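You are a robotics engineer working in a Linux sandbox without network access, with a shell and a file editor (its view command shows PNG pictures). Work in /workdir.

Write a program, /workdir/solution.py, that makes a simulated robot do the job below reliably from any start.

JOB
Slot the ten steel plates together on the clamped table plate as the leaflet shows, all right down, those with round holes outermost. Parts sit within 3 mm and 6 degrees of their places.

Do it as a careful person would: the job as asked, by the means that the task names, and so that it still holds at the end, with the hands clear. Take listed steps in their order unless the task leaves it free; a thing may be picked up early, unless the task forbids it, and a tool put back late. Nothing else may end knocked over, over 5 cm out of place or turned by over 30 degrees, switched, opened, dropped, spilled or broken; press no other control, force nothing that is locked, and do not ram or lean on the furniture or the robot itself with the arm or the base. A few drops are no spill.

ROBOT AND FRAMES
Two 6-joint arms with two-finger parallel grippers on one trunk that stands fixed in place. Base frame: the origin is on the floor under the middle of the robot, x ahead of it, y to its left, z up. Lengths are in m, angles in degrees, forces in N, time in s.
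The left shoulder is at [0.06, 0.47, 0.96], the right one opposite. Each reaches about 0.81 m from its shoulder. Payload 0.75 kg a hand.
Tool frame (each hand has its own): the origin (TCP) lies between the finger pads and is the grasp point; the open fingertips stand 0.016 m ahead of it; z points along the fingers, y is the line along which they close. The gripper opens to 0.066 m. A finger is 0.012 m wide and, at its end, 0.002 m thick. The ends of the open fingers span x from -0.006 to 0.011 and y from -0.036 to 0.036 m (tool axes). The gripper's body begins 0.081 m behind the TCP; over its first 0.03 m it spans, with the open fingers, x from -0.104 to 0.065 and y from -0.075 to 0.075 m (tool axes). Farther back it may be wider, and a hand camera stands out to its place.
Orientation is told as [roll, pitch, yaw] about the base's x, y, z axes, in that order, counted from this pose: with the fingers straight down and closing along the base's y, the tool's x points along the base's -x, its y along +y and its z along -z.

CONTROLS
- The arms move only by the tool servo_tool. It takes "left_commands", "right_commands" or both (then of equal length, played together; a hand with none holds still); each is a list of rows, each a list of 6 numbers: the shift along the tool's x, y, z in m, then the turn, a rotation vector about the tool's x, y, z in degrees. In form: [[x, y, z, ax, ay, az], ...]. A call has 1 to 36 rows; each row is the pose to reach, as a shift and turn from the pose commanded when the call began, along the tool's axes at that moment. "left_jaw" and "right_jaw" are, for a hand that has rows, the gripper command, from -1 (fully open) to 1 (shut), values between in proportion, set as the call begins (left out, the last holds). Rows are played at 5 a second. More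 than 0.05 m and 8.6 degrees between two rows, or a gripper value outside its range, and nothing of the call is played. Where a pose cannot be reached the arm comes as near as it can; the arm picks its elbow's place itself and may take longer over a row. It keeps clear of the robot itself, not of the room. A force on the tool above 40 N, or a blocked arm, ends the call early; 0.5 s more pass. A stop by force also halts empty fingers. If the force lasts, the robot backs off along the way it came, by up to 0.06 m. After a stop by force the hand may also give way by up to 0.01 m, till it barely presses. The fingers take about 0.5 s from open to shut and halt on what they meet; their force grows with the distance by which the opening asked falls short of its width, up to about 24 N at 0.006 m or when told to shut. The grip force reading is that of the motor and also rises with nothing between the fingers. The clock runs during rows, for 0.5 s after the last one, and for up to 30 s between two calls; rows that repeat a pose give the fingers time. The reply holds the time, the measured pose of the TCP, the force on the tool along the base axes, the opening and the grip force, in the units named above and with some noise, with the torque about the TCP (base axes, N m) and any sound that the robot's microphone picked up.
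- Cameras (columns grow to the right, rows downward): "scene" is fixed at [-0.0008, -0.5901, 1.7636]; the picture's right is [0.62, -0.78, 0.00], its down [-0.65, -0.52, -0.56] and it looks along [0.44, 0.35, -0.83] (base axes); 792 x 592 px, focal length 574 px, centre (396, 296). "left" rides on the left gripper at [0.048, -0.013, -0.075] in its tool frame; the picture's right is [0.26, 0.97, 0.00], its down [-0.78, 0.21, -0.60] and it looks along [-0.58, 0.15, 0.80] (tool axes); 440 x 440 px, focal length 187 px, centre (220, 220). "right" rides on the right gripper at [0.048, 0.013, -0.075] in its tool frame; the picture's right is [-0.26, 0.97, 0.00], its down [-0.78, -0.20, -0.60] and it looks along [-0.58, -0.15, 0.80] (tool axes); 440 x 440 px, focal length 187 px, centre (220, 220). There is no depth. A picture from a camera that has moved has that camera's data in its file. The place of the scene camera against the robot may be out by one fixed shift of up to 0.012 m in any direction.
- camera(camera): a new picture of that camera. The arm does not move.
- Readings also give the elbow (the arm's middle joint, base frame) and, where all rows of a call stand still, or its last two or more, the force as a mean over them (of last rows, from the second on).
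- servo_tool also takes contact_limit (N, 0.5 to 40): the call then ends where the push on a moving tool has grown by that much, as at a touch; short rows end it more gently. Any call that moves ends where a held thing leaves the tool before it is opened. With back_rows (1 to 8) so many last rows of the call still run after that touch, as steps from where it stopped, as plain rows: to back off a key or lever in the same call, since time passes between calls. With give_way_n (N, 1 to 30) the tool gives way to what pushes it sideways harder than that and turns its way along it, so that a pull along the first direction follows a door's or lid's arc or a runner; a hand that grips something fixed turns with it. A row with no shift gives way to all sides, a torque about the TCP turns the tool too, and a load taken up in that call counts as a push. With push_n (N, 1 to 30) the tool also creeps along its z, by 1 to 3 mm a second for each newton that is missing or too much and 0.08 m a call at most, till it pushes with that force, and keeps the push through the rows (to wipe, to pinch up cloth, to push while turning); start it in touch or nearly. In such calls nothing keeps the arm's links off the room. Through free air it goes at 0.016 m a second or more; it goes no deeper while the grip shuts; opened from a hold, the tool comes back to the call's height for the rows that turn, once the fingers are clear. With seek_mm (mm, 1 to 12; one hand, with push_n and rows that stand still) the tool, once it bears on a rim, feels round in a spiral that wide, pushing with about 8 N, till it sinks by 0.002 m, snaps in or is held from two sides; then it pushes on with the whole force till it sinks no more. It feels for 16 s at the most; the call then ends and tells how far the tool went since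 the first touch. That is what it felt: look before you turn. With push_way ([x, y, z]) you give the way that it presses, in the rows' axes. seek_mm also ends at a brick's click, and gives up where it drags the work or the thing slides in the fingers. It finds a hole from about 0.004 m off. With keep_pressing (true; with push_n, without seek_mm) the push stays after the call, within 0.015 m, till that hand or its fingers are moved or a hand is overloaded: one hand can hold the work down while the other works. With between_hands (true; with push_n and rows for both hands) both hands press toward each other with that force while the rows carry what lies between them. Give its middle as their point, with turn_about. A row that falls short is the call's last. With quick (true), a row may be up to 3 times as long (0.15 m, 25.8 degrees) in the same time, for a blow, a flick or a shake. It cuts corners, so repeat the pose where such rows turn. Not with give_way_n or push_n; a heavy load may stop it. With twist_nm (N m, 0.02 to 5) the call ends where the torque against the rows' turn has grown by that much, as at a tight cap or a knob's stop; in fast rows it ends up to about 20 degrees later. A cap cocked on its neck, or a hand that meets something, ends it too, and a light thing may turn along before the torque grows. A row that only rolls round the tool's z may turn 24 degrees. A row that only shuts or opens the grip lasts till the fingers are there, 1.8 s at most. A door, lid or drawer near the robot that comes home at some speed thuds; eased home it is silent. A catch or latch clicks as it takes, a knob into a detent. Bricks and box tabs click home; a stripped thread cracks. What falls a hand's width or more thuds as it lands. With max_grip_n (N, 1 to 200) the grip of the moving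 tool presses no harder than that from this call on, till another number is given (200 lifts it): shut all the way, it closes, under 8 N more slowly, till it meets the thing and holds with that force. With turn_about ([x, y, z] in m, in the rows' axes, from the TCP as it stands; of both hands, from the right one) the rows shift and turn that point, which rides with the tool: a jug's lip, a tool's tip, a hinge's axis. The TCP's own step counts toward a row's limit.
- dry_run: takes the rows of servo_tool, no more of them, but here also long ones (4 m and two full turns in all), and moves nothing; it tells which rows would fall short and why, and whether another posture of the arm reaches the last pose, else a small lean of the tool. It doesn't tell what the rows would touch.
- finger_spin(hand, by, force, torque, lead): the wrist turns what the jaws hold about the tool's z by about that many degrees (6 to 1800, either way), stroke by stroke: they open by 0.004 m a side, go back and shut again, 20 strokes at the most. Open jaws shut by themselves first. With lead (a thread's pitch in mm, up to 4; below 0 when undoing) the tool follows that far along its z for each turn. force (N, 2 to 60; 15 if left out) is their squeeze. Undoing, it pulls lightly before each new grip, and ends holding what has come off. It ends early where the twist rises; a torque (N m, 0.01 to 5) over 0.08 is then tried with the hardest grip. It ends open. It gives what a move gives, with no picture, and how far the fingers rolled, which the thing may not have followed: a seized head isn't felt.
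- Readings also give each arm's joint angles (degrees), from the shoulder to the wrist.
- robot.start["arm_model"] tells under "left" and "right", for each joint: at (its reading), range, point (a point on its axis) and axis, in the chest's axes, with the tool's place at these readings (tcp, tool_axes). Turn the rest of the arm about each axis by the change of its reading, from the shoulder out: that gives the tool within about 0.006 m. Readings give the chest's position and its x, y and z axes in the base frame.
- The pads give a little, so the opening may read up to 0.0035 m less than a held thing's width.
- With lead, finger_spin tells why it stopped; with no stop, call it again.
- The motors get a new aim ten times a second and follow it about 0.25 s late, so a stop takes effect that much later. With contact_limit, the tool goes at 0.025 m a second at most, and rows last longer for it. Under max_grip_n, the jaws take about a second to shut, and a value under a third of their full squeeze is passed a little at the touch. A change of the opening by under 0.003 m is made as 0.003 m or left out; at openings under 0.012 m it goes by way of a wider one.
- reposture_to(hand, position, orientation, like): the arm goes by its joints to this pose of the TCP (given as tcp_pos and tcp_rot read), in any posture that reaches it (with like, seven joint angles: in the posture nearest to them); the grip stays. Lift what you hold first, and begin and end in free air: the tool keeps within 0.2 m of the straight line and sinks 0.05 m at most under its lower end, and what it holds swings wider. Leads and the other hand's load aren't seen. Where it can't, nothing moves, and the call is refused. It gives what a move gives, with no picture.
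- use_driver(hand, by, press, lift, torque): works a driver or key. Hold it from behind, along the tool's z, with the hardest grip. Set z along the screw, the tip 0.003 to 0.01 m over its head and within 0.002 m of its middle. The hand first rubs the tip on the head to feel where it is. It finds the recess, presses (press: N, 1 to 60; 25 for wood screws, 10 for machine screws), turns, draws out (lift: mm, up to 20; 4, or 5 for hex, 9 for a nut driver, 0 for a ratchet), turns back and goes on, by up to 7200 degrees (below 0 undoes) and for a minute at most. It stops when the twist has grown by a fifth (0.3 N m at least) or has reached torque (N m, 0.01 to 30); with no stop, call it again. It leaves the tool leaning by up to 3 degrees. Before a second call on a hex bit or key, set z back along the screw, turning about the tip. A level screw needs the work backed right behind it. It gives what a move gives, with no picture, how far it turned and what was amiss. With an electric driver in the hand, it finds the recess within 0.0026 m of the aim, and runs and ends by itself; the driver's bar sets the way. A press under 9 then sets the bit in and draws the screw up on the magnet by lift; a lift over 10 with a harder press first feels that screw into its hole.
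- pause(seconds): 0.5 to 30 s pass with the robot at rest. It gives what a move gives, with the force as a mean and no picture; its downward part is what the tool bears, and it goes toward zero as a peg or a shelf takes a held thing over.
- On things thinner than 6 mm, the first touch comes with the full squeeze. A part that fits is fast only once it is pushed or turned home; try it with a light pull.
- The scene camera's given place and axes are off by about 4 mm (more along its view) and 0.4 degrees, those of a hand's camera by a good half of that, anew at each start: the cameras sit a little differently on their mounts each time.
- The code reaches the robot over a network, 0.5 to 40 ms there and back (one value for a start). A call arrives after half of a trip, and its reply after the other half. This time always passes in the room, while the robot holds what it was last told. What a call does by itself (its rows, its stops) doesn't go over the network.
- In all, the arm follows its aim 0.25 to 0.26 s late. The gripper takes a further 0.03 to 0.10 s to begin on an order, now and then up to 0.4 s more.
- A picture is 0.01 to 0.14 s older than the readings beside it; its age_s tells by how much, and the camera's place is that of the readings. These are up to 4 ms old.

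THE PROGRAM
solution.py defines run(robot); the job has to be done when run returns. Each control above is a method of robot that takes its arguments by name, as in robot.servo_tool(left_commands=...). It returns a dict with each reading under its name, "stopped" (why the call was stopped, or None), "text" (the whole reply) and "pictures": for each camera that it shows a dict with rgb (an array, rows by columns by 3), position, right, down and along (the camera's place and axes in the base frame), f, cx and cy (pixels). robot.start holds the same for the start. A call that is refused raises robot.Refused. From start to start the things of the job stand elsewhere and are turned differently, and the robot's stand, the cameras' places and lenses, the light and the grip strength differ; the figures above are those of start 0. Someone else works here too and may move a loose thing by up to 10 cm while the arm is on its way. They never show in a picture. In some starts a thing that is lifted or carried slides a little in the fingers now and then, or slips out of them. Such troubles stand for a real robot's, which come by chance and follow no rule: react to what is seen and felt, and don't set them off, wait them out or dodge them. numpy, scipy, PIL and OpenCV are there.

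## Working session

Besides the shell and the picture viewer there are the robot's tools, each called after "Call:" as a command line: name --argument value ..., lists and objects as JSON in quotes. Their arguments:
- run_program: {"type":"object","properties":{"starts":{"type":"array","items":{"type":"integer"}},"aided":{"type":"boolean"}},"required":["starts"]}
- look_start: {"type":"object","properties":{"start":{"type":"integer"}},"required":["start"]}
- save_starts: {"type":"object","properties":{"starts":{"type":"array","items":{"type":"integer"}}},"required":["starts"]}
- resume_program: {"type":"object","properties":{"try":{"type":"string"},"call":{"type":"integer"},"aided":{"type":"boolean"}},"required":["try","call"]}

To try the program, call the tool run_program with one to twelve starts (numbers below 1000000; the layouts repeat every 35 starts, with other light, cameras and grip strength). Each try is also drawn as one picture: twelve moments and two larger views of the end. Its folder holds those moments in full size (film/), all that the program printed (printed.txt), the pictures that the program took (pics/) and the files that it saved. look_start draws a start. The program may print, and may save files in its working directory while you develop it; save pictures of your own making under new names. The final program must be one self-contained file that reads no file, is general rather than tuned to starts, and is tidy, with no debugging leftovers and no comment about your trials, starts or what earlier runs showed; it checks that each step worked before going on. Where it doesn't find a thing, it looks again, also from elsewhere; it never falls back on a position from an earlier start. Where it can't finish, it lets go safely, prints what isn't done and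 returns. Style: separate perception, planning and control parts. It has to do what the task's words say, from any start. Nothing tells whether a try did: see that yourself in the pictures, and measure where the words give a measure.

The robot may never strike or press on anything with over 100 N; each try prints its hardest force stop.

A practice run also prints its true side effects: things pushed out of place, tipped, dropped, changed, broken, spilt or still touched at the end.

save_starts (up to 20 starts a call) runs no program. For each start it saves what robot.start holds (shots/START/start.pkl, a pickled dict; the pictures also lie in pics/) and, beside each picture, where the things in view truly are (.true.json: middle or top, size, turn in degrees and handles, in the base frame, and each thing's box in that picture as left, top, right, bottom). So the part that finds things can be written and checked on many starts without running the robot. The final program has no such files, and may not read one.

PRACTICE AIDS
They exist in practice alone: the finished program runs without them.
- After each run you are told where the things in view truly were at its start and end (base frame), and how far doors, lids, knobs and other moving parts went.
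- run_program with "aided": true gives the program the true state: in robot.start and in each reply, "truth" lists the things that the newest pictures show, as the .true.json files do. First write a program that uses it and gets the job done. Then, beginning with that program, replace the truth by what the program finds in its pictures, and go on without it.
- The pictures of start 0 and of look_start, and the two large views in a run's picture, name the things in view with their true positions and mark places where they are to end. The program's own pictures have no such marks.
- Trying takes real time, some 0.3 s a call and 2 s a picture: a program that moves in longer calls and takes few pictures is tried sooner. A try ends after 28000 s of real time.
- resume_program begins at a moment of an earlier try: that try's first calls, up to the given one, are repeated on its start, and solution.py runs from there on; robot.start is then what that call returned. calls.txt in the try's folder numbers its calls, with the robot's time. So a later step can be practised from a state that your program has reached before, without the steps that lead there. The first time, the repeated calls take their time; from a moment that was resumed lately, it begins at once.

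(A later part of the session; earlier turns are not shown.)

```bash
cd /workdir && wc -l src/* && cat mk.sh && cat src/a_head.py src/b_track.py
```

```text
  188 src/a_head.py
  280 src/b_track.py
  284 src/c_arm.py
  296 src/d_sight.py
  175 src/e_plan.py
  368 src/f_job.py
  251 src/g_main.py
 1842 total
#!/bin/bash
if [ "$1" = final ]; then cat src/[a-g]_*.py > solution.py; else cat src/[a-g]_*.py dbg.py dbg_run.py "$@" > solution.py; fi
python3 -m pyflakes solution.py 2>/dev/null | head
python3 -c "import runpy; runpy.run_path('solution.py')['run']; print('imports')"
"""Slot ten steel plates together on the clamped table plate."""
from contextlib import suppress

import cv2
import numpy as np
from scipy.spatial import ConvexHull, cKDTree
from scipy.spatial.transform import Rotation

# ======================================================================================
# Geometry: poses are 4 x 4 matrices, small changes are (shift in m, turn in rad)
# ======================================================================================
DEG = np.pi / 180


def pose(position=(0, 0, 0), axes=None):
    out = np.eye(4)
    out[:3, 3] = position
    if axes is not None:
        out[:3, :3] = axes
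    return out


def shift(x=0.0, y=0.0, z=0.0):
    return pose((x, y, z))


def turn(axis, degrees):
    return pose(axes=Rotation.from_euler(axis, degrees, degrees=True).as_matrix())


def inverse(a):
    return pose(-a[:3, :3].T @ a[:3, 3], a[:3, :3].T)


def apply(a, points):
    return np.asarray(points, float) @ a[:3, :3].T + a[:3, 3]


def change(d):
    return pose(d[:3], Rotation.from_rotvec(d[3:]).as_matrix())


def difference(a, b):
    """The change that leads from pose a to pose b, along the axes of a."""
    d = inverse(a) @ b
    return np.r_[d[:3, 3], Rotation.from_matrix(d[:3, :3]).as_rotvec()]


def spread(mm, degrees):
    """A covariance from standard deviations of shift and turn."""
    return np.diag(np.r_[np.ones(3) * mm * 1e-3, np.ones(3) * degrees * DEG] ** 2)


def about(point, covariance):
    """A covariance of changes about a point, told about the origin."""
    lever = np.eye(6)
    lever[:3, 3:] = np.cross(point, np.eye(3)).T
    return lever @ covariance @ lever.T


def between(a, b, share):
    return a @ change(difference(a, b) * share)


def box(x, y, z):
    return np.array([(a, b, c) for a in x for b in y for c in z], float)


# ======================================================================================
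# The parts. A plate's frame: x along it, y through it, z up from the edge that it rests on
# ======================================================================================
THICK, HEIGHT, PITCH = 0.004, 0.050, 0.050
TAB_DEPTH, TAB_WIDTH, TAB_AT = 0.006, 0.030, 0.050
SLOT_WIDTH, CHAMFER, HOLE_RADIUS = 0.0048, 0.002, 0.008
LONG, SHORT = 0.270, 0.170
TABLE_SIZE = (0.176, 0.276, 0.006)
LONG_SEATS = (np.arange(4) - 1.5) * PITCH
SHORT_SEATS = (np.arange(6) - 2.5) * PITCH
CLAMPS = [(0.097 * a, 0.100 * b) for a in (-1, 1) for b in (-1, 1)]


def circle(x, y, radius):
    angles = np.linspace(0, -2 * np.pi, 24, endpoint=False)
    return np.c_[x + radius * np.cos(angles), y + radius * np.sin(angles)]


def rectangle(x, y, width, height):
    return np.array([(-1, -1), (1, -1), (1, 1), (-1, 1)]) * (width / 2, height / 2) + (x, y)


class Shape:
    """A flat part: loops (the material on their left) drawn out to a thickness."""
    CELL = 0.00025

    def __init__(self, loops, faces, frame):
        self.faces, self.frame = faces, frame
        self.low, self.high = loops[0].min(0), loops[0].max(0)
        self.solid = np.zeros(np.ceil((self.high - self.low) / self.CELL).astype(int)[::-1] + 1, np.uint8)
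        cv2.fillPoly(self.solid, [np.round((c - self.low) / self.CELL).astype(np.int32) for c in loops], 1)
        self.solid = cv2.erode(self.solid, np.ones((3, 3), np.uint8), borderValue=0).astype(bool)
        self.weight = self.solid.sum() * self.CELL ** 2 * (faces[1] - faces[0]) * 78000
        edges = []
        for number, loop in enumerate(loops):
            runs = np.roll(loop, -1, 0) - loop
            lengths = np.linalg.norm(runs, axis=1)
            runs = runs / lengths[:, None]
            walls = np.c_[runs[:, 1], -runs[:, 0], np.zeros(len(runs))]
            for face, side in zip(faces, (-1, 1)):
                for start, run, length, wall in zip(loop, runs, lengths, walls):
                    count = int(np.ceil(length / 0.001))
                    for along in (np.arange(count) + 0.5) * length / count:
                        edges.append(np.r_[start + run * along, face, run, 0, 0, 0, side, wall, length / count, number])
            for k, corner in enumerate(loop):
                if runs[k - 1, 0] * runs[k, 1] - runs[k - 1, 1] * runs[k, 0] > 0.5:
                    for depth in np.linspace(*faces, 5)[1:-1]:
                        edges.append(np.r_[corner, depth, 0, 0, 1, walls[k - 1], walls[k], 0.0013, number])
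        edges = np.array(edges)
        axes = frame[:3, :3].T
        self.points = apply(frame, edges[:, :3])
        self.tangents, self.normals, self.walls = (edges[:, k:k + 3] @ axes for k in (3, 6, 9))
        self.lengths, self.loop = edges[:, 12], edges[:, 13].astype(int)

    def hides(self, eye, points):
        """Which points (own frame) lie behind the part as seen from the eye."""
        back = inverse(self.frame)
        eye, points = apply(back, eye), apply(back, points)
        rays = eye - points
        rays[np.abs(rays) < 1e-9] = 1e-9
        low = (np.r_[self.low, self.faces[0] + 0.0002] - points) / rays
        high = (np.r_[self.high, self.faces[1] - 0.0002] - points) / rays
        enter = np.maximum(np.minimum(low, high).max(1), 0)
        leave = np.minimum(np.maximum(low, high).min(1), 1)
        hidden = leave > enter
        steps = enter[hidden, None] + (leave - enter)[hidden, None] * np.linspace(0.02, 0.98, 7)
        cells = (points[hidden, None, :2] + rays[hidden, None, :2] * steps[..., None] - self.low) / self.CELL
        cells = np.clip(np.round(cells).astype(int), 0, np.array(self.solid.shape[::-1]) - 1)
        hidden[hidden] = self.solid[cells[..., 1], cells[..., 0]].any(1)
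        return hidden


def plate_shape(length, holed):
    def slot(x, edge, way):
        half, inward = SLOT_WIDTH / 2, edge + way * CHAMFER
        side = [(half + CHAMFER, edge), (half, inward), (half, HEIGHT / 2)]
        return [(x - way * a, b) for a, b in side] + [(x + way * a, b) for a, b in side[::-1]]

    def tab(x):
        half = TAB_WIDTH / 2
        side = [(half, 0), (half, CHAMFER - TAB_DEPTH), (half - CHAMFER, -TAB_DEPTH)]
        return [(x - a, b) for a, b in side] + [(x + a, b) for a, b in side[::-1]]

    if length == LONG:
        seats = SHORT_SEATS
        bottom = tab(-TAB_AT) + tab(TAB_AT)
        top = [p for x in seats[::-1] for p in slot(x, HEIGHT, -1)]
    else:
        seats = LONG_SEATS
        bottom, top = [p for x in seats for p in slot(x, 0, 1)], []
    end = length / 2
    outline = np.array([(-end, 0)] + bottom + [(end, 0), (end, HEIGHT)] + top + [(-end, HEIGHT)])
    holes = [circle(x + PITCH / 2, HEIGHT / 2, HOLE_RADIUS) for x in seats[:-1]] if holed else []
    return Shape([outline] + holes, (-THICK / 2, THICK / 2), turn('x', 90))


def table_shape():
    holes = [circle(x + PITCH / 2, y + PITCH / 2, HOLE_RADIUS) for x in LONG_SEATS[:-1] for y in SHORT_SEATS[:-1]]
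    slots = [rectangle(x, y, SLOT_WIDTH, TAB_WIDTH + 0.0005)[::-1] for x in LONG_SEATS for y in (-TAB_AT, TAB_AT)]
    return Shape([rectangle(0, 0, *TABLE_SIZE[:2])] + holes + slots, (-TABLE_SIZE[2], 0), np.eye(4))


PLATE_SHAPES = {(length, holed): plate_shape(length, holed) for length in (LONG, SHORT) for holed in (False, True)}
TABLE_SHAPE = table_shape()

# The gripper in its tool frame, as convex pieces. A finger: z, its span in x, its span outward.
FINGER = np.vstack([box(x, d, (z,)) for z, x, d in (
    (0.017, (-0.005, 0.006), (0.000, 0.003)), (-0.022, (-0.018, 0.019), (0.003, 0.018)),
    (-0.046, (-0.028, 0.029), (0.005, 0.026)), (-0.058, (-0.028, 0.024), (0.006, 0.026)),
    (-0.080, (-0.020, 0.018), (0.007, 0.026)))])
PAD = (0, 0, 0.005)
GRIPPER_BODY = [box((-0.022, 0.022), (-0.075, 0.075), (-0.102, -0.078)),
                box((-0.038, 0.030), (-0.030, 0.030), (-0.200, -0.080)),
                box((-0.110, -0.030), (-0.023, 0.023), (-0.140, -0.095)),
                box((0.020, 0.066), (-0.024, 0.024), (-0.096, -0.072))]


def fingers(width):
    return [(FINGER + (0, width / 2, 0)) * (1, side, 1) for side in (-1, 1)]


# ======================================================================================
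# Perception: the parts' edges are fitted to the pictures
# ======================================================================================
class Frame:
    """A pose in a parent frame (or the room), with what is known of it before a fit."""

    def __init__(self, local, parent=None, shape=None):
        self.local, self.parent, self.shape = local, parent, shape
        self.expected, self.covariance = local, None

    def expect(self, local, covariance):
        self.local, self.expected, self.covariance = local, local, covariance

    def chain(self):
        return [self] + (self.parent.chain() if self.parent else [])

    @property
    def world(self):
        return self.parent.world @ self.local if self.parent else self.local


def camera_pose(picture):
    axes = np.array([picture['right'], picture['down'], picture['along']]).T
    return pose(picture['position'], Rotation.from_matrix(axes).as_matrix())


class View:
    """A picture, the frame of its camera and the pixels that the robot hides."""
    BINS = 12

    def __init__(self, picture, frame):
        self.frame, self.rgb = frame, np.ascontiguousarray(picture['rgb'])
        self.focal, self.centre = picture['f'], np.array([picture['cx'], picture['cy']]) - 0.5
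        self.size = np.array(self.rgb.shape[1::-1])
        self.image = cv2.GaussianBlur(np.sqrt(self.rgb.astype(np.float32) / 255 + 0.02), (0, 0), 0.7)
        self.slope = [cv2.Sobel(self.image, cv2.CV_32F, 1 - k, k, ksize=3, scale=0.125) for k in (0, 1)]
        strength = np.sqrt((self.slope[0] ** 2 + self.slope[1] ** 2).sum(2))
        self.noise = max(float(np.percentile(strength, 35)), 0.003)
        self.hidden = np.zeros(self.rgb.shape[:2], np.uint8)
        self.maps = {}

    def pixels(self, local):
        return local[..., :2] / np.maximum(local[..., 2:], 1e-3) * self.focal + self.centre

    def project(self, points):
        return self.pixels(apply(inverse(self.frame.world), points))

    def hide(self, corners, margin):
        """Leave out the pixels of a convex solid, given by its corners in the room."""
        near = 0.004
        local = apply(inverse(self.frame.world), corners)
        front, back = local[local[:, 2] > near], local[local[:, 2] <= near]
        if len(front):
            cuts = [a + (b - a) * (a[2] - near) / (a[2] - b[2]) for a in front for b in back]
            hull = cv2.convexHull(np.round(self.pixels(np.array(list(front) + cuts))).astype(np.int32))
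            cv2.fillConvexPoly(self.hidden, hull, 1)
            cv2.polylines(self.hidden, [hull], True, 1, 2 * margin + 1)

    def clear(self, pixels):
        inside = ((pixels > 3) & (pixels < self.size - 4)).all(-1)
        cells = np.clip(np.round(pixels).astype(int), 0, self.size - 1)
        return inside & (self.hidden[cells[..., 1], cells[..., 0]] == 0)

    @staticmethod
    def sample(image, pixels):
        flat = pixels.reshape(len(pixels), -1, 2).astype(np.float32)
        values = cv2.remap(image, flat[..., 0], flat[..., 1], cv2.INTER_LINEAR, borderMode=cv2.BORDER_REPLICATE)
        return values.reshape(pixels.shape[:-1] + image.shape[2:])

    def saturate(self, strength):
        return strength ** 2 / (strength ** 2 + (3 * self.noise) ** 2)

    def edge_maps(self, blur):
        """For each direction, how much an edge across it stands out near each pixel."""
        if not self.maps:
            maps = []
            for angle in np.arange(self.BINS) * np.pi / self.BINS:
                c, s = np.float32(np.cos(angle)), np.float32(np.sin(angle))
                across = np.linalg.norm(self.slope[0] * c + self.slope[1] * s, axis=2)
                along = np.linalg.norm(self.slope[1] * c - self.slope[0] * s, axis=2)
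                maps.append(self.saturate(np.maximum(across - 1.5 * along, 0)) * (self.hidden == 0))
            self.maps[0] = maps
        if blur not in self.maps:
            grow = np.ones((2 * (blur // 2) + 1,) * 2, np.uint8)
            grown = [cv2.dilate(cv2.GaussianBlur(m, (0, 0), 0.8), grow) for m in self.maps[0]]
            maps = np.array([cv2.GaussianBlur(m, (0, 0), 0.5 * blur) - 0.7 * cv2.GaussianBlur(m, (0, 0), 3 + 2 * blur)
                             for m in grown])
            maps[:, [0, -1]] = maps[:, :, [0, -1]] = 0
            self.maps[blur] = maps
        return self.maps[blur]

    def find_edges(self, pixels, normals, reach):
        """Distance along each normal to the likeliest edge within reach, and its weight."""
        steps = np.arange(-reach - 1, reach + 1.01, 0.5)
        tangents = normals[:, ::-1] * (-1, 1)
        spots = (pixels[:, None, None] + normals[:, None, None] * steps[:, None, None]
                 + tangents[:, None, None] * np.array([-1.2, 0, 1.2])[:, None])
        gx, gy = (self.sample(g, spots).mean(2) for g in self.slope)
        nx, ny = normals[:, 0, None, None], normals[:, 1, None, None]
        across, along = np.linalg.norm(gx * nx + gy * ny, axis=2), np.linalg.norm(gy * nx - gx * ny, axis=2)
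        before, middle, after = across[:, :-2], across[:, 1:-1], across[:, 2:]
        strength = np.maximum(middle - along[:, 1:-1], 0) * ((middle > before) & (middle >= after))
        best = np.argmax(np.sqrt(strength) * np.exp(-(steps[1:-1] / reach) ** 2), axis=1)
        before, middle, after, strength = (a[np.arange(len(best)), best] for a in (before, middle, after, strength))
        peak = np.clip(0.25 * (after - before) / np.maximum(2 * middle - before - after, 1e-9), -0.25, 0.25)
        return steps[1:-1][best] + peak, self.saturate(strength)


class Outline:
    """Samples on those edges of a part that a view should show. Edges that fall on one line count once."""

    def __init__(self, view, part, solids, spacing=2.5):
        self.view, self.part = view, part
        shape, place, eye = part.shape, part.world, view.frame.world[:3, 3]
        rays = apply(inverse(place), eye) - shape.points
        keep = np.flatnonzero(np.maximum((rays * shape.normals).sum(1), (rays * shape.walls).sum(1)) > 0)
        points = apply(place, shape.points[keep])
        ahead = apply(inverse(view.frame.world), points)[:, 2] > 0.02
        keep = keep[ahead & view.clear(view.project(points))]
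        ends = [view.project(apply(place, shape.points[keep] + k * shape.tangents[keep] * shape.lengths[keep, None]))
                for k in (0, 1)]
        run = np.cumsum(np.linalg.norm(ends[1] - ends[0], axis=1)) // spacing
        keep = keep[np.diff(run, prepend=0) > 0]
        for solid in solids:
            back = inverse(solid.world)
            keep = keep[~solid.shape.hides(apply(back, eye), apply(back @ place, shape.points[keep]))]
        pixels = view.project(apply(place, shape.points[keep]))
        crowd = cKDTree(pixels).query_ball_point(pixels, spacing / 2, return_length=True)
        keep = keep[np.diff(np.cumsum(1 / crowd) // 1, prepend=0) > 0]
        self.index, self.points, self.tangents = keep, shape.points[keep], shape.tangents[keep]

    def __len__(self):
        return len(self.index)

    def drawn(self):
        """The samples in camera axes, their pixels and the edge normals there."""
        place = inverse(self.view.frame.world) @ self.part.world
        local = apply(place, self.points)
        pixels = self.view.pixels(local)
        run = self.view.pixels(local + self.tangents @ place[:3, :3].T * 1e-4) - pixels
        return local, pixels, run[:, ::-1] * (-1, 1) / np.maximum(np.linalg.norm(run, axis=1, keepdims=True), 1e-12)

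    def motion(self, free):
        """How the samples' pixels move with a change of each free frame: samples x 2 x (6 per frame)."""
        local = self.drawn()[0]
        camera = self.view.frame.world
        lens = np.zeros((len(self), 2, 3))
        lens[:, 0, 0] = lens[:, 1, 1] = 1
        lens[:, :, 2] = -local[:, :2] / local[:, 2:]
        lens *= (self.view.focal / local[:, 2])[:, None, None]
        blocks = []
        for frame in free:
            sign = (frame in self.part.chain()) - (frame in self.view.frame.chain())
            relative = inverse(frame.world) @ camera
            by_shift = sign * lens @ relative[:3, :3].T
            blocks += [by_shift, np.cross(apply(relative, local)[:, None], by_shift)]
        return np.concatenate(blocks, axis=2)

    def support(self):
        """For each sample, how well the picture shows an edge right there (0 to 1)."""
        if not len(self):
            return np.zeros(0)
        _, pixels, normals = self.drawn()
        distance, weight = self.view.find_edges(pixels, normals, 1.5)
        return weight * np.exp(-(distance / 0.9) ** 2)


class Fit:
    """Moves the free frames until the parts' edges lie on the edges in the views."""
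    PIXEL_ERROR = 1.5

    def __init__(self, views, parts, free, solids):
        self.views, self.parts, self.free, self.solids = views, parts, free, solids
        self.covariance = None

    def outlines(self, spacing=2.5):
        found = [Outline(view, part, self.solids, spacing) for view in self.views for part in self.parts]
        return [outline for outline in found if len(outline)]

    def state(self):
        return [frame.local for frame in self.free]

    def restore(self, state):
        for frame, local in zip(self.free, state):
            frame.local = local

    def move(self, step):
        for frame, d in zip(self.free, step.reshape(-1, 6)):
            frame.local = frame.local @ change(d)

    def prior(self):
        """The free frames' offsets from what was expected, and the weight of that expectation."""
        weight = np.zeros((6 * len(self.free),) * 2)
        for k, frame in enumerate(self.free):
            weight[6 * k:6 * k + 6, 6 * k:6 * k + 6] = np.linalg.inv(frame.covariance)
        return np.concatenate([difference(frame.expected, frame.local) for frame in self.free]), weight

    def refine(self, reaches=(4, 3, 2, 2, 1.5, 1.5)):
        outlines = []
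        for count, reach in enumerate(reaches):
            if count % 3 == 0:
                outlines = self.outlines()
            offset, prior = self.prior()
            rows, distances, weights = [np.zeros((0, len(offset)))], [[]], [[]]
            for outline in outlines:
                _, pixels, normals = outline.drawn()
                distance, weight = outline.view.find_edges(pixels, normals, reach)
                rows.append(np.einsum('ni,nij->nj', normals, outline.motion(self.free)))
                distances.append(distance)
                weights.append(weight / self.PIXEL_ERROR ** 2)
            rows, distances, weights = np.vstack(rows), np.concatenate(distances), np.concatenate(weights)
            step = np.zeros(len(offset))
            for _ in range(4):
                robust = weights / (1 + ((distances - rows @ step) / (0.45 * reach)) ** 2) ** 2
                normal = rows.T @ (rows * robust[:, None]) + prior
                step = np.linalg.solve(normal, rows.T @ (robust * distances) - prior @ offset)
            self.move(step)
            self.covariance = np.linalg.inv(normal)

    def score(self, sizes):
        """How well the views show the parts; no view counts for more than the given number of samples."""
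        offset, prior = self.prior()
        outlines = self.outlines()
        seen = [np.concatenate([[]] + [o.support() - 0.25 for o in outlines if o.view is view]) for view in self.views]
        return sum(s.sum() * min(size / max(len(s), 1), 1) for s, size in zip(seen, sizes)) - 1.5 * offset @ prior @ offset

    def search(self, tries=3):
        """Look for the poses all over their expected spread, then refine the best few."""
        start, rng = self.state(), np.random.default_rng(0)
        outlines = self.outlines()
        sizes = [sum(len(o) for o in outlines if o.view is view) + 20 for view in self.views]
        outlines = self.outlines(6.0)
        candidates = [np.zeros(6 * len(self.free))]
        if outlines:
            candidates += self.coarse_steps(outlines, rng, tries)
        results = []
        for step in candidates:
            self.restore(start)
            self.move(step)
            self.refine((3, 2, 2, 1.5))
            results.append((self.score(sizes), len(results), self.state()))
        self.restore(max(results)[2])
        self.refine((2, 1.5, 1.5))

    def coarse_steps(self, outlines, rng, count):
        offset, prior = self.prior()
        root = np.linalg.cholesky(np.linalg.inv(prior))
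        drawn = []
        for outline in outlines:
            _, pixels, normals = outline.drawn()
            bins = np.round(np.arctan2(normals[:, 1], normals[:, 0]) * View.BINS / np.pi).astype(int) % View.BINS
            drawn.append((outline.view, pixels.astype(np.float32), bins, outline.motion(self.free)))
        moves = np.vstack([motion.reshape(-1, len(offset)) for *_, motion in drawn])
        seen = moves.T @ moves * 2 / len(moves)

        def scores(steps, blur):
            total = -0.25 * np.einsum('ki,ij,kj->k', steps + offset, prior, steps + offset)
            for view, pixels, bins, motion in drawn:
                moved = (steps @ motion.reshape(-1, len(offset)).T).astype(np.float32).reshape(len(steps), -1, 2)
                cells = np.clip(moved + pixels + 0.5, 0, view.size - 1).astype(np.int32)
                total += view.edge_maps(blur)[bins, cells[..., 1], cells[..., 0]].sum(1)
            return total

        def distinct(steps, values, apart, limit):
            steps, chosen = steps[np.argsort(-values)], []
            while len(steps) and len(chosen) < limit:
                chosen.append(steps[0])
                gaps = steps - steps[0]
                steps = steps[np.einsum('ki,ij,kj->k', gaps, seen, gaps) > apart ** 2]
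            return np.array(chosen)

        steps = rng.standard_normal((2500, len(offset))) @ root.T * 1.2 - offset
        for blur, keep in ((8, 60), (6, 50), (4, 40), (4, 30), (2, 20), (2, 12)):
            best = distinct(steps, scores(steps, blur), 0.5 * blur, keep)
            scatter = np.linalg.cholesky(np.linalg.inv(prior + seen * 6 / blur ** 2))
            steps = np.repeat(best, 900 // keep, axis=0)
            steps = np.vstack([best, steps + rng.standard_normal(steps.shape) @ scatter.T * 0.8])
        return list(distinct(steps, scores(steps, 2), 2.0, count))
```

```bash
cd /workdir && cat src/c_arm.py
```

```text
# ======================================================================================
# Control: one arm, with its sag, its friction and the error of its readings
# ======================================================================================
FINGERS_DOWN = pose(axes=np.diag([-1.0, 1.0, -1.0]))
JOINTS = [0, 1, 3, 4, 5, 6]
OPEN = 0.066
STRETCHED, BENT, WELL_BENT = 29, 36, 50


class Trouble(Exception):
    """A step did not work."""


def tool_pose(reply, hand):
    axes = Rotation.from_euler('xyz', reply[hand + '_tcp_rot'], degrees=True).as_matrix()
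    return pose(reply[hand + '_tcp_pos'], axes) @ FINGERS_DOWN


class Kinematics:
    def __init__(self, model, chest):
        self.rest = np.radians(model['at'])[JOINTS]
        self.limits = np.radians(model['range'])[JOINTS]
        self.points = apply(chest, np.array(model['point'])[JOINTS])
        axes = np.array(model['axis'])[JOINTS] @ chest[:3, :3].T
        self.axes = axes / np.linalg.norm(axes, axis=1, keepdims=True)
        self.tool = chest @ pose(model['tcp'], Rotation.from_matrix(np.array(model['tool_axes']).T).as_matrix())
        self.shoulder, self.wrist = self.points[1], apply(inverse(self.tool), self.points[4])
        self.links = np.linalg.norm([self.points[2] - self.shoulder, self.points[4] - self.points[2]], axis=1)
        self.zeros = self.rest[1:3] - self.bends(self.tool)

    def bends(self, tool):
        """The upper arm's angle from upright and the elbow's bend that bring the wrist behind this tool pose."""
        (upper, fore), way = self.links, apply(tool, self.wrist) - self.shoulder
        bend = np.arccos(np.clip((way @ way - upper ** 2 - fore ** 2) / (2 * upper * fore), -1, 1))
        rise = np.arctan2(fore * np.sin(bend), upper + fore * np.cos(bend))
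        return np.array([np.arctan2(np.hypot(*way[:2]), way[2]) - rise, bend])

    def posture(self, tool):
        """The joint angles for a pose with the elbow up and the wrist bent down."""
        way, rest = apply(tool, self.wrist) - self.shoulder, self.points[4] - self.shoulder
        waist = self.rest[0] + (np.arctan2(way[1], way[0]) - np.arctan2(rest[1], rest[0])) * self.axes[0, 2]
        angles = np.r_[waist, self.bends(tool) + self.zeros, 0, 1, 0]
        angles[5] = difference(self.forward(angles)[0], tool)[5] * np.sign(self.axes[5] @ self.tool[:3, 2])
        angles = self.solve(tool, angles)[0]
        if np.sin(angles[4]) < 0:
            angles[3:] = angles[3] + np.pi, -angles[4], angles[5] + np.pi
        return (angles + np.pi) % (2 * np.pi) - np.pi

    def forward(self, angles):
        """The tool's pose, its Jacobian and the joints' places."""
        turns = Rotation.from_rotvec(self.axes * (angles - self.rest)[:, None]).as_matrix()
        chain, axes, points = np.eye(4), [], []
        for rotation, axis, point in zip(turns, self.axes, self.points):
            axes.append(chain[:3, :3] @ axis)
            points.append(apply(chain, point))
            chain = chain @ pose(point - rotation @ point, rotation)
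        tool, axes, points = chain @ self.tool, np.array(axes), np.array(points)
        return tool, np.vstack([np.cross(axes, tool[:3, 3] - points).T, axes.T]), points

    def solve(self, target, angles, braced=False):
        """Joint angles for a pose, near the given ones, and how far (m) they miss it. Braced, the shoulder stays."""
        angles, scale = np.array(angles), np.repeat([1, 0.05 if braced else 0.2], 3)
        for _ in range(40):
            tool, jacobian, _ = self.forward(angles)
            error = (difference(tool, target).reshape(2, 3) @ tool[:3, :3].T).ravel() * scale
            if np.linalg.norm(error) < 1e-5:
                break
            jacobian = jacobian * scale[:, None] * (1, not braced, 1, 1, 1, 1)
            step = np.linalg.solve(jacobian.T @ jacobian + 2e-5 * np.eye(6), jacobian.T @ error)
            angles += step * min(1, 0.5 / np.abs(step).max())
            angles[2] = max(angles[2], 16 * DEG)
        return angles, np.linalg.norm(error)


class ReadingError:
    """Learns from pictures how far the tool truly is from where it is read (a Gaussian process)."""

    def __init__(self):
        self.places, self.errors, self.noises = [], [], []

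    @staticmethod
    def place(reading, load):
        return np.r_[reading[:3, 3] / 0.25, reading[:3, :3].ravel() / 1.3, load / 6]

    @staticmethod
    def kernel(a, b):
        gap = np.linalg.norm(a[:, None] - b, axis=2)
        return (np.kron(np.ones_like(gap), spread(11, 2.2)) + np.kron(np.exp(-gap ** 2 / 2), spread(3, 1.2))
                + np.kron(np.exp(-gap / 0.4), spread(1.2, 0.4)))

    def add(self, reading, load, true, covariance):
        axes = np.kron(np.eye(2), true[:3, :3])
        self.places.append(self.place(reading, load))
        self.errors.append(np.r_[true[:3, 3] - reading[:3, 3],
                                 Rotation.from_matrix(true[:3, :3] @ reading[:3, :3].T).as_rotvec()])
        self.noises.append(axes @ covariance @ axes.T)

    def at(self, reading, load):
        """The error (room axes) expected at a reading, and its covariance."""
        here = self.place(reading, load)[None]
        own = self.kernel(here, here)
        if not self.places:
            return np.zeros(6), own
        places = np.array(self.places)
        ages = np.arange(len(places))[::-1]
        near = np.argsort(np.linalg.norm(places - here, axis=1) + 0.002 * ages)[:14]
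        known = self.kernel(places[near], places[near])
        for k, index in enumerate(near):
            known[6 * k:6 * k + 6, 6 * k:6 * k + 6] += self.noises[index] + spread(0.6, 0.25) * min(ages[index], 2)
        cross = self.kernel(here, places[near])
        gain = np.linalg.solve(known, cross.T).T
        return gain @ np.array(self.errors)[near].ravel(), own - gain @ cross.T

    @staticmethod
    def applied(reading, error):
        return pose(reading[:3, 3] + error[:3], Rotation.from_rotvec(error[3:]).as_matrix() @ reading[:3, :3])


class Arm:
    """Loads are lists of (force on the tool in room axes, where it acts in tool axes)."""
    STIFFNESS = np.array([60.0, 188.0, 270.0, 55.0, 60.0, 20.0])
    FRICTION = np.array([0.13, 0.10, 0.12, 0.08, 0.17, 0.15]) * DEG
    RUBBING = np.array([1.0, 1.0, 0.8, 0.6, 0.65, 1.0])
    LEARNING = np.array([0.35, 0.35, 0.1, 0.2, 0.1, 0.2])
    SHOULDER_MARGIN, MOST_LAG = 2.5 * DEG, 3.85 * DEG

    def __init__(self, robot, hand):
        start = robot.start
        self.robot, self.hand, self.reply = robot, hand, start
        self.side = 1 if hand == 'left' else -1
        chest = pose(start['chest position'], np.array(start['chest axes']).T)
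        self.kinematics = Kinematics(start['arm_model'][hand], chest)
        self.error = ReadingError()
        self.command = self.reading
        self.loads = []
        self.lag_bias = np.zeros((2, 6))

    @property
    def reading(self):
        return tool_pose(self.reply, self.hand)

    @property
    def width(self):
        return self.reply[self.hand + '_width']

    @property
    def angles(self):
        return self.kinematics.solve(self.reading, np.radians(self.reply[self.hand + '_joint angles'])[JOINTS])[0]

    @property
    def load(self):
        return -sum(force[2] for force, _ in self.loads)

    def believed(self):
        """The tool's true pose as far as it is known, and the covariance of that in tool axes."""
        error, covariance = self.error.at(self.reading, self.load)
        tool = self.error.applied(self.reading, error)
        axes = np.kron(np.eye(2), tool[:3, :3])
        return tool, axes.T @ covariance @ axes

    @property
    def tool(self):
        return self.believed()[0]

    def reading_for(self, tool):
        return self.error.applied(tool, -self.error.at(tool, self.load)[0])

    def bends(self, tool):
        return self.kinematics.bends(self.reading_for(tool)) + self.kinematics.zeros

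    def reaches(self, tool, bend=BENT):
        """Whether the arm reaches a pose with its elbow bent by at least so many degrees."""
        shoulder, elbow = self.bends(tool)
        return shoulder <= self.kinematics.limits[1, 1] - self.SHOULDER_MARGIN and elbow >= bend * DEG

    def at_ease(self, tool, bend=BENT):
        """Whether a pose is in reach and well off the wrist's limits and its stretched-out posture."""
        if not self.reaches(tool, bend):
            return False
        wrist, limits = self.kinematics.posture(self.reading_for(tool))[3:], self.kinematics.limits[3:]
        return (wrist > limits[:, 0] + 8 * DEG).all() and (wrist < limits[:, 1] - 8 * DEG).all() and wrist[1] > 13 * DEG

    def lags(self, angles, loads):
        """How far each joint stays from its command while it turns forward (row 0) and backward (row 1)."""
        tool, jacobian, points = self.kinematics.forward(angles)
        wrist = -np.cross(jacobian[3:].T, points[4] - points)[:, 2]
        own = (wrist * (0, 6.1, 3.0, 0, 0, 0) - jacobian[2] * (0, 3.5, 2.6, 1.6, 1.1, 0)) / self.STIFFNESS
        wrench = sum((np.r_[force, np.cross(tool[:3, :3] @ point, force)] for force, point in loads), np.zeros(6))
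        sag = own + wrench @ jacobian / self.STIFFNESS
        friction = self.RUBBING * (self.FRICTION + 0.36 * np.abs(own) + 0.31 * np.abs(sag))
        return np.array([sag - friction, sag + friction]) + self.lag_bias

    def call(self, control, command, **arguments):
        try:
            self.reply = control(**arguments)
        except self.robot.Refused as refusal:
            raise Trouble('a move of the %s arm was refused: %s' % (self.hand, refusal))
        self.command = command
        if self.reply['stopped']:
            self.command = self.reading
            raise Trouble('the %s arm was stopped: %s' % (self.hand, self.reply['stopped']))

    def send(self, commands, jaw=None, **options):
        """Play commanded poses; steps too long for one row are split."""
        poses = [self.command]
        for command in commands:
            start = poses[-1]
            step = difference(start, command)
            count = int(np.ceil(max(np.linalg.norm(step[:3]) / 0.045, np.linalg.norm(step[3:]) / (7.5 * DEG), 1)))
            poses += [between(start, command, (k + 1) / count) for k in range(count)]
        if jaw is not None:
            options[self.hand + '_jaw'] = float(np.clip(1 - 2 * jaw / OPEN, -1, 1))
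        for first in range(1, len(poses), 36):
            chunk = poses[first:first + 36]
            rows = [(difference(self.command, p) / np.array([1, 1, 1, DEG, DEG, DEG])).tolist() for p in chunk]
            self.call(self.robot.servo_tool, chunk[-1], **{self.hand + '_commands': rows}, **options)

    def track(self, path, loads, braced=False, **options):
        """Run along joint waypoints, one to a row, with each joint's lag taken up in advance."""
        previous = self.angles
        forward, backward = self.lags(previous, self.loads)
        lag = previous - self.kinematics.solve(self.command, previous)[0]
        state = np.clip((lag - forward) / np.maximum(backward - forward, 0.05 * DEG), -0.5, 1.5)
        way, commands = np.zeros(6), []
        for row, angles in enumerate(path[:1] + path):
            moving = np.abs(angles - previous) > 0.04 * DEG
            way = np.where(moving, np.sign(angles - previous), way)
            previous = np.where(moving & (row > 0), angles, previous)
            state = np.where(way == 0, state, way < 0)
            if braced:
                state[1] = np.clip(state[2], 0.25, 0.8)
            share = min(row / min(len(path), 4), 1)
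            forward, backward = (1 - share) * self.lags(angles, self.loads) + share * self.lags(angles, loads)
            lag = forward + state * np.maximum(backward - forward, 0.05 * DEG)
            commands.append(self.kinematics.forward(previous - lag)[0])
        self.loads = loads
        self.send(commands + commands[-1:] * 2, **options)
        return way

    def joint_path(self, tools, speed, braced):
        """Joint waypoints through true tool poses at a speed in m/s: along straight lines or, braced, by the joints."""
        here, path = self.reading, [self.angles]
        for goal in map(self.reading_for, tools):
            step = difference(here, goal)
            count = int(np.ceil(max(np.linalg.norm(step[:3]), 0.2 * np.linalg.norm(step[3:]), 1e-6) / (0.2 * speed)))
            for share in [1] if braced else np.arange(1, count + 1) / count:
                angles, miss = self.kinematics.solve(between(here, goal, share), path[-1], braced)
                if miss > 0.004:
                    raise Trouble('the %s arm does not reach that far' % self.hand)
                path += list(np.linspace(path[-1], angles, 1 + (count if braced else 1))[1:])
            here = goal
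        return path[1:]

    def move(self, *tools, speed=0.08, loads=None, free=True, braced=False, **options):
        """Move through true tool poses. In free air, what is left over improves the model of the lags."""
        path = self.joint_path(tools, speed, braced)
        if loads is not None:
            path += path[-1:] * (4 - len(path))
        way = self.track(path, self.loads if loads is None else loads, braced, **options)
        if free:
            left_over = np.clip(self.angles - path[-1], -0.5 * DEG, 0.5 * DEG)
            self.lag_bias += self.LEARNING * left_over * np.array([way > 0, way < 0])

    def nudge(self, tool):
        """Add what is missing to the command, the shoulder left at rest, so that friction gives way in the end."""
        angles = self.angles
        step = np.clip(self.kinematics.solve(self.reading_for(tool), angles, True)[0] - angles, -0.4 * DEG, 0.4 * DEG)
        self.send([self.kinematics.forward(self.kinematics.solve(self.command, angles)[0] + step)[0]] * 2)

    def can_raise(self, loads):
        """Whether the shoulder's motor is strong enough to raise these loads from here."""
        return self.lags(self.angles, loads)[1, 1] < self.MOST_LAG

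    def swing(self, tool):
        """Go to a pose in free air by the joints."""
        goal = self.reading_for(tool)
        like = np.insert(np.degrees(self.kinematics.posture(goal)), 2, 0)
        orientation = Rotation.from_matrix((goal @ FINGERS_DOWN)[:3, :3]).as_euler('xyz', degrees=True)
        self.call(self.robot.reposture_to, goal, hand=self.hand, position=goal[:3, 3].tolist(),
                  orientation=orientation.tolist(), like=like.tolist())

    def set_jaw(self, width, **options):
        self.send([self.command] * 5, jaw=width, **options)
```

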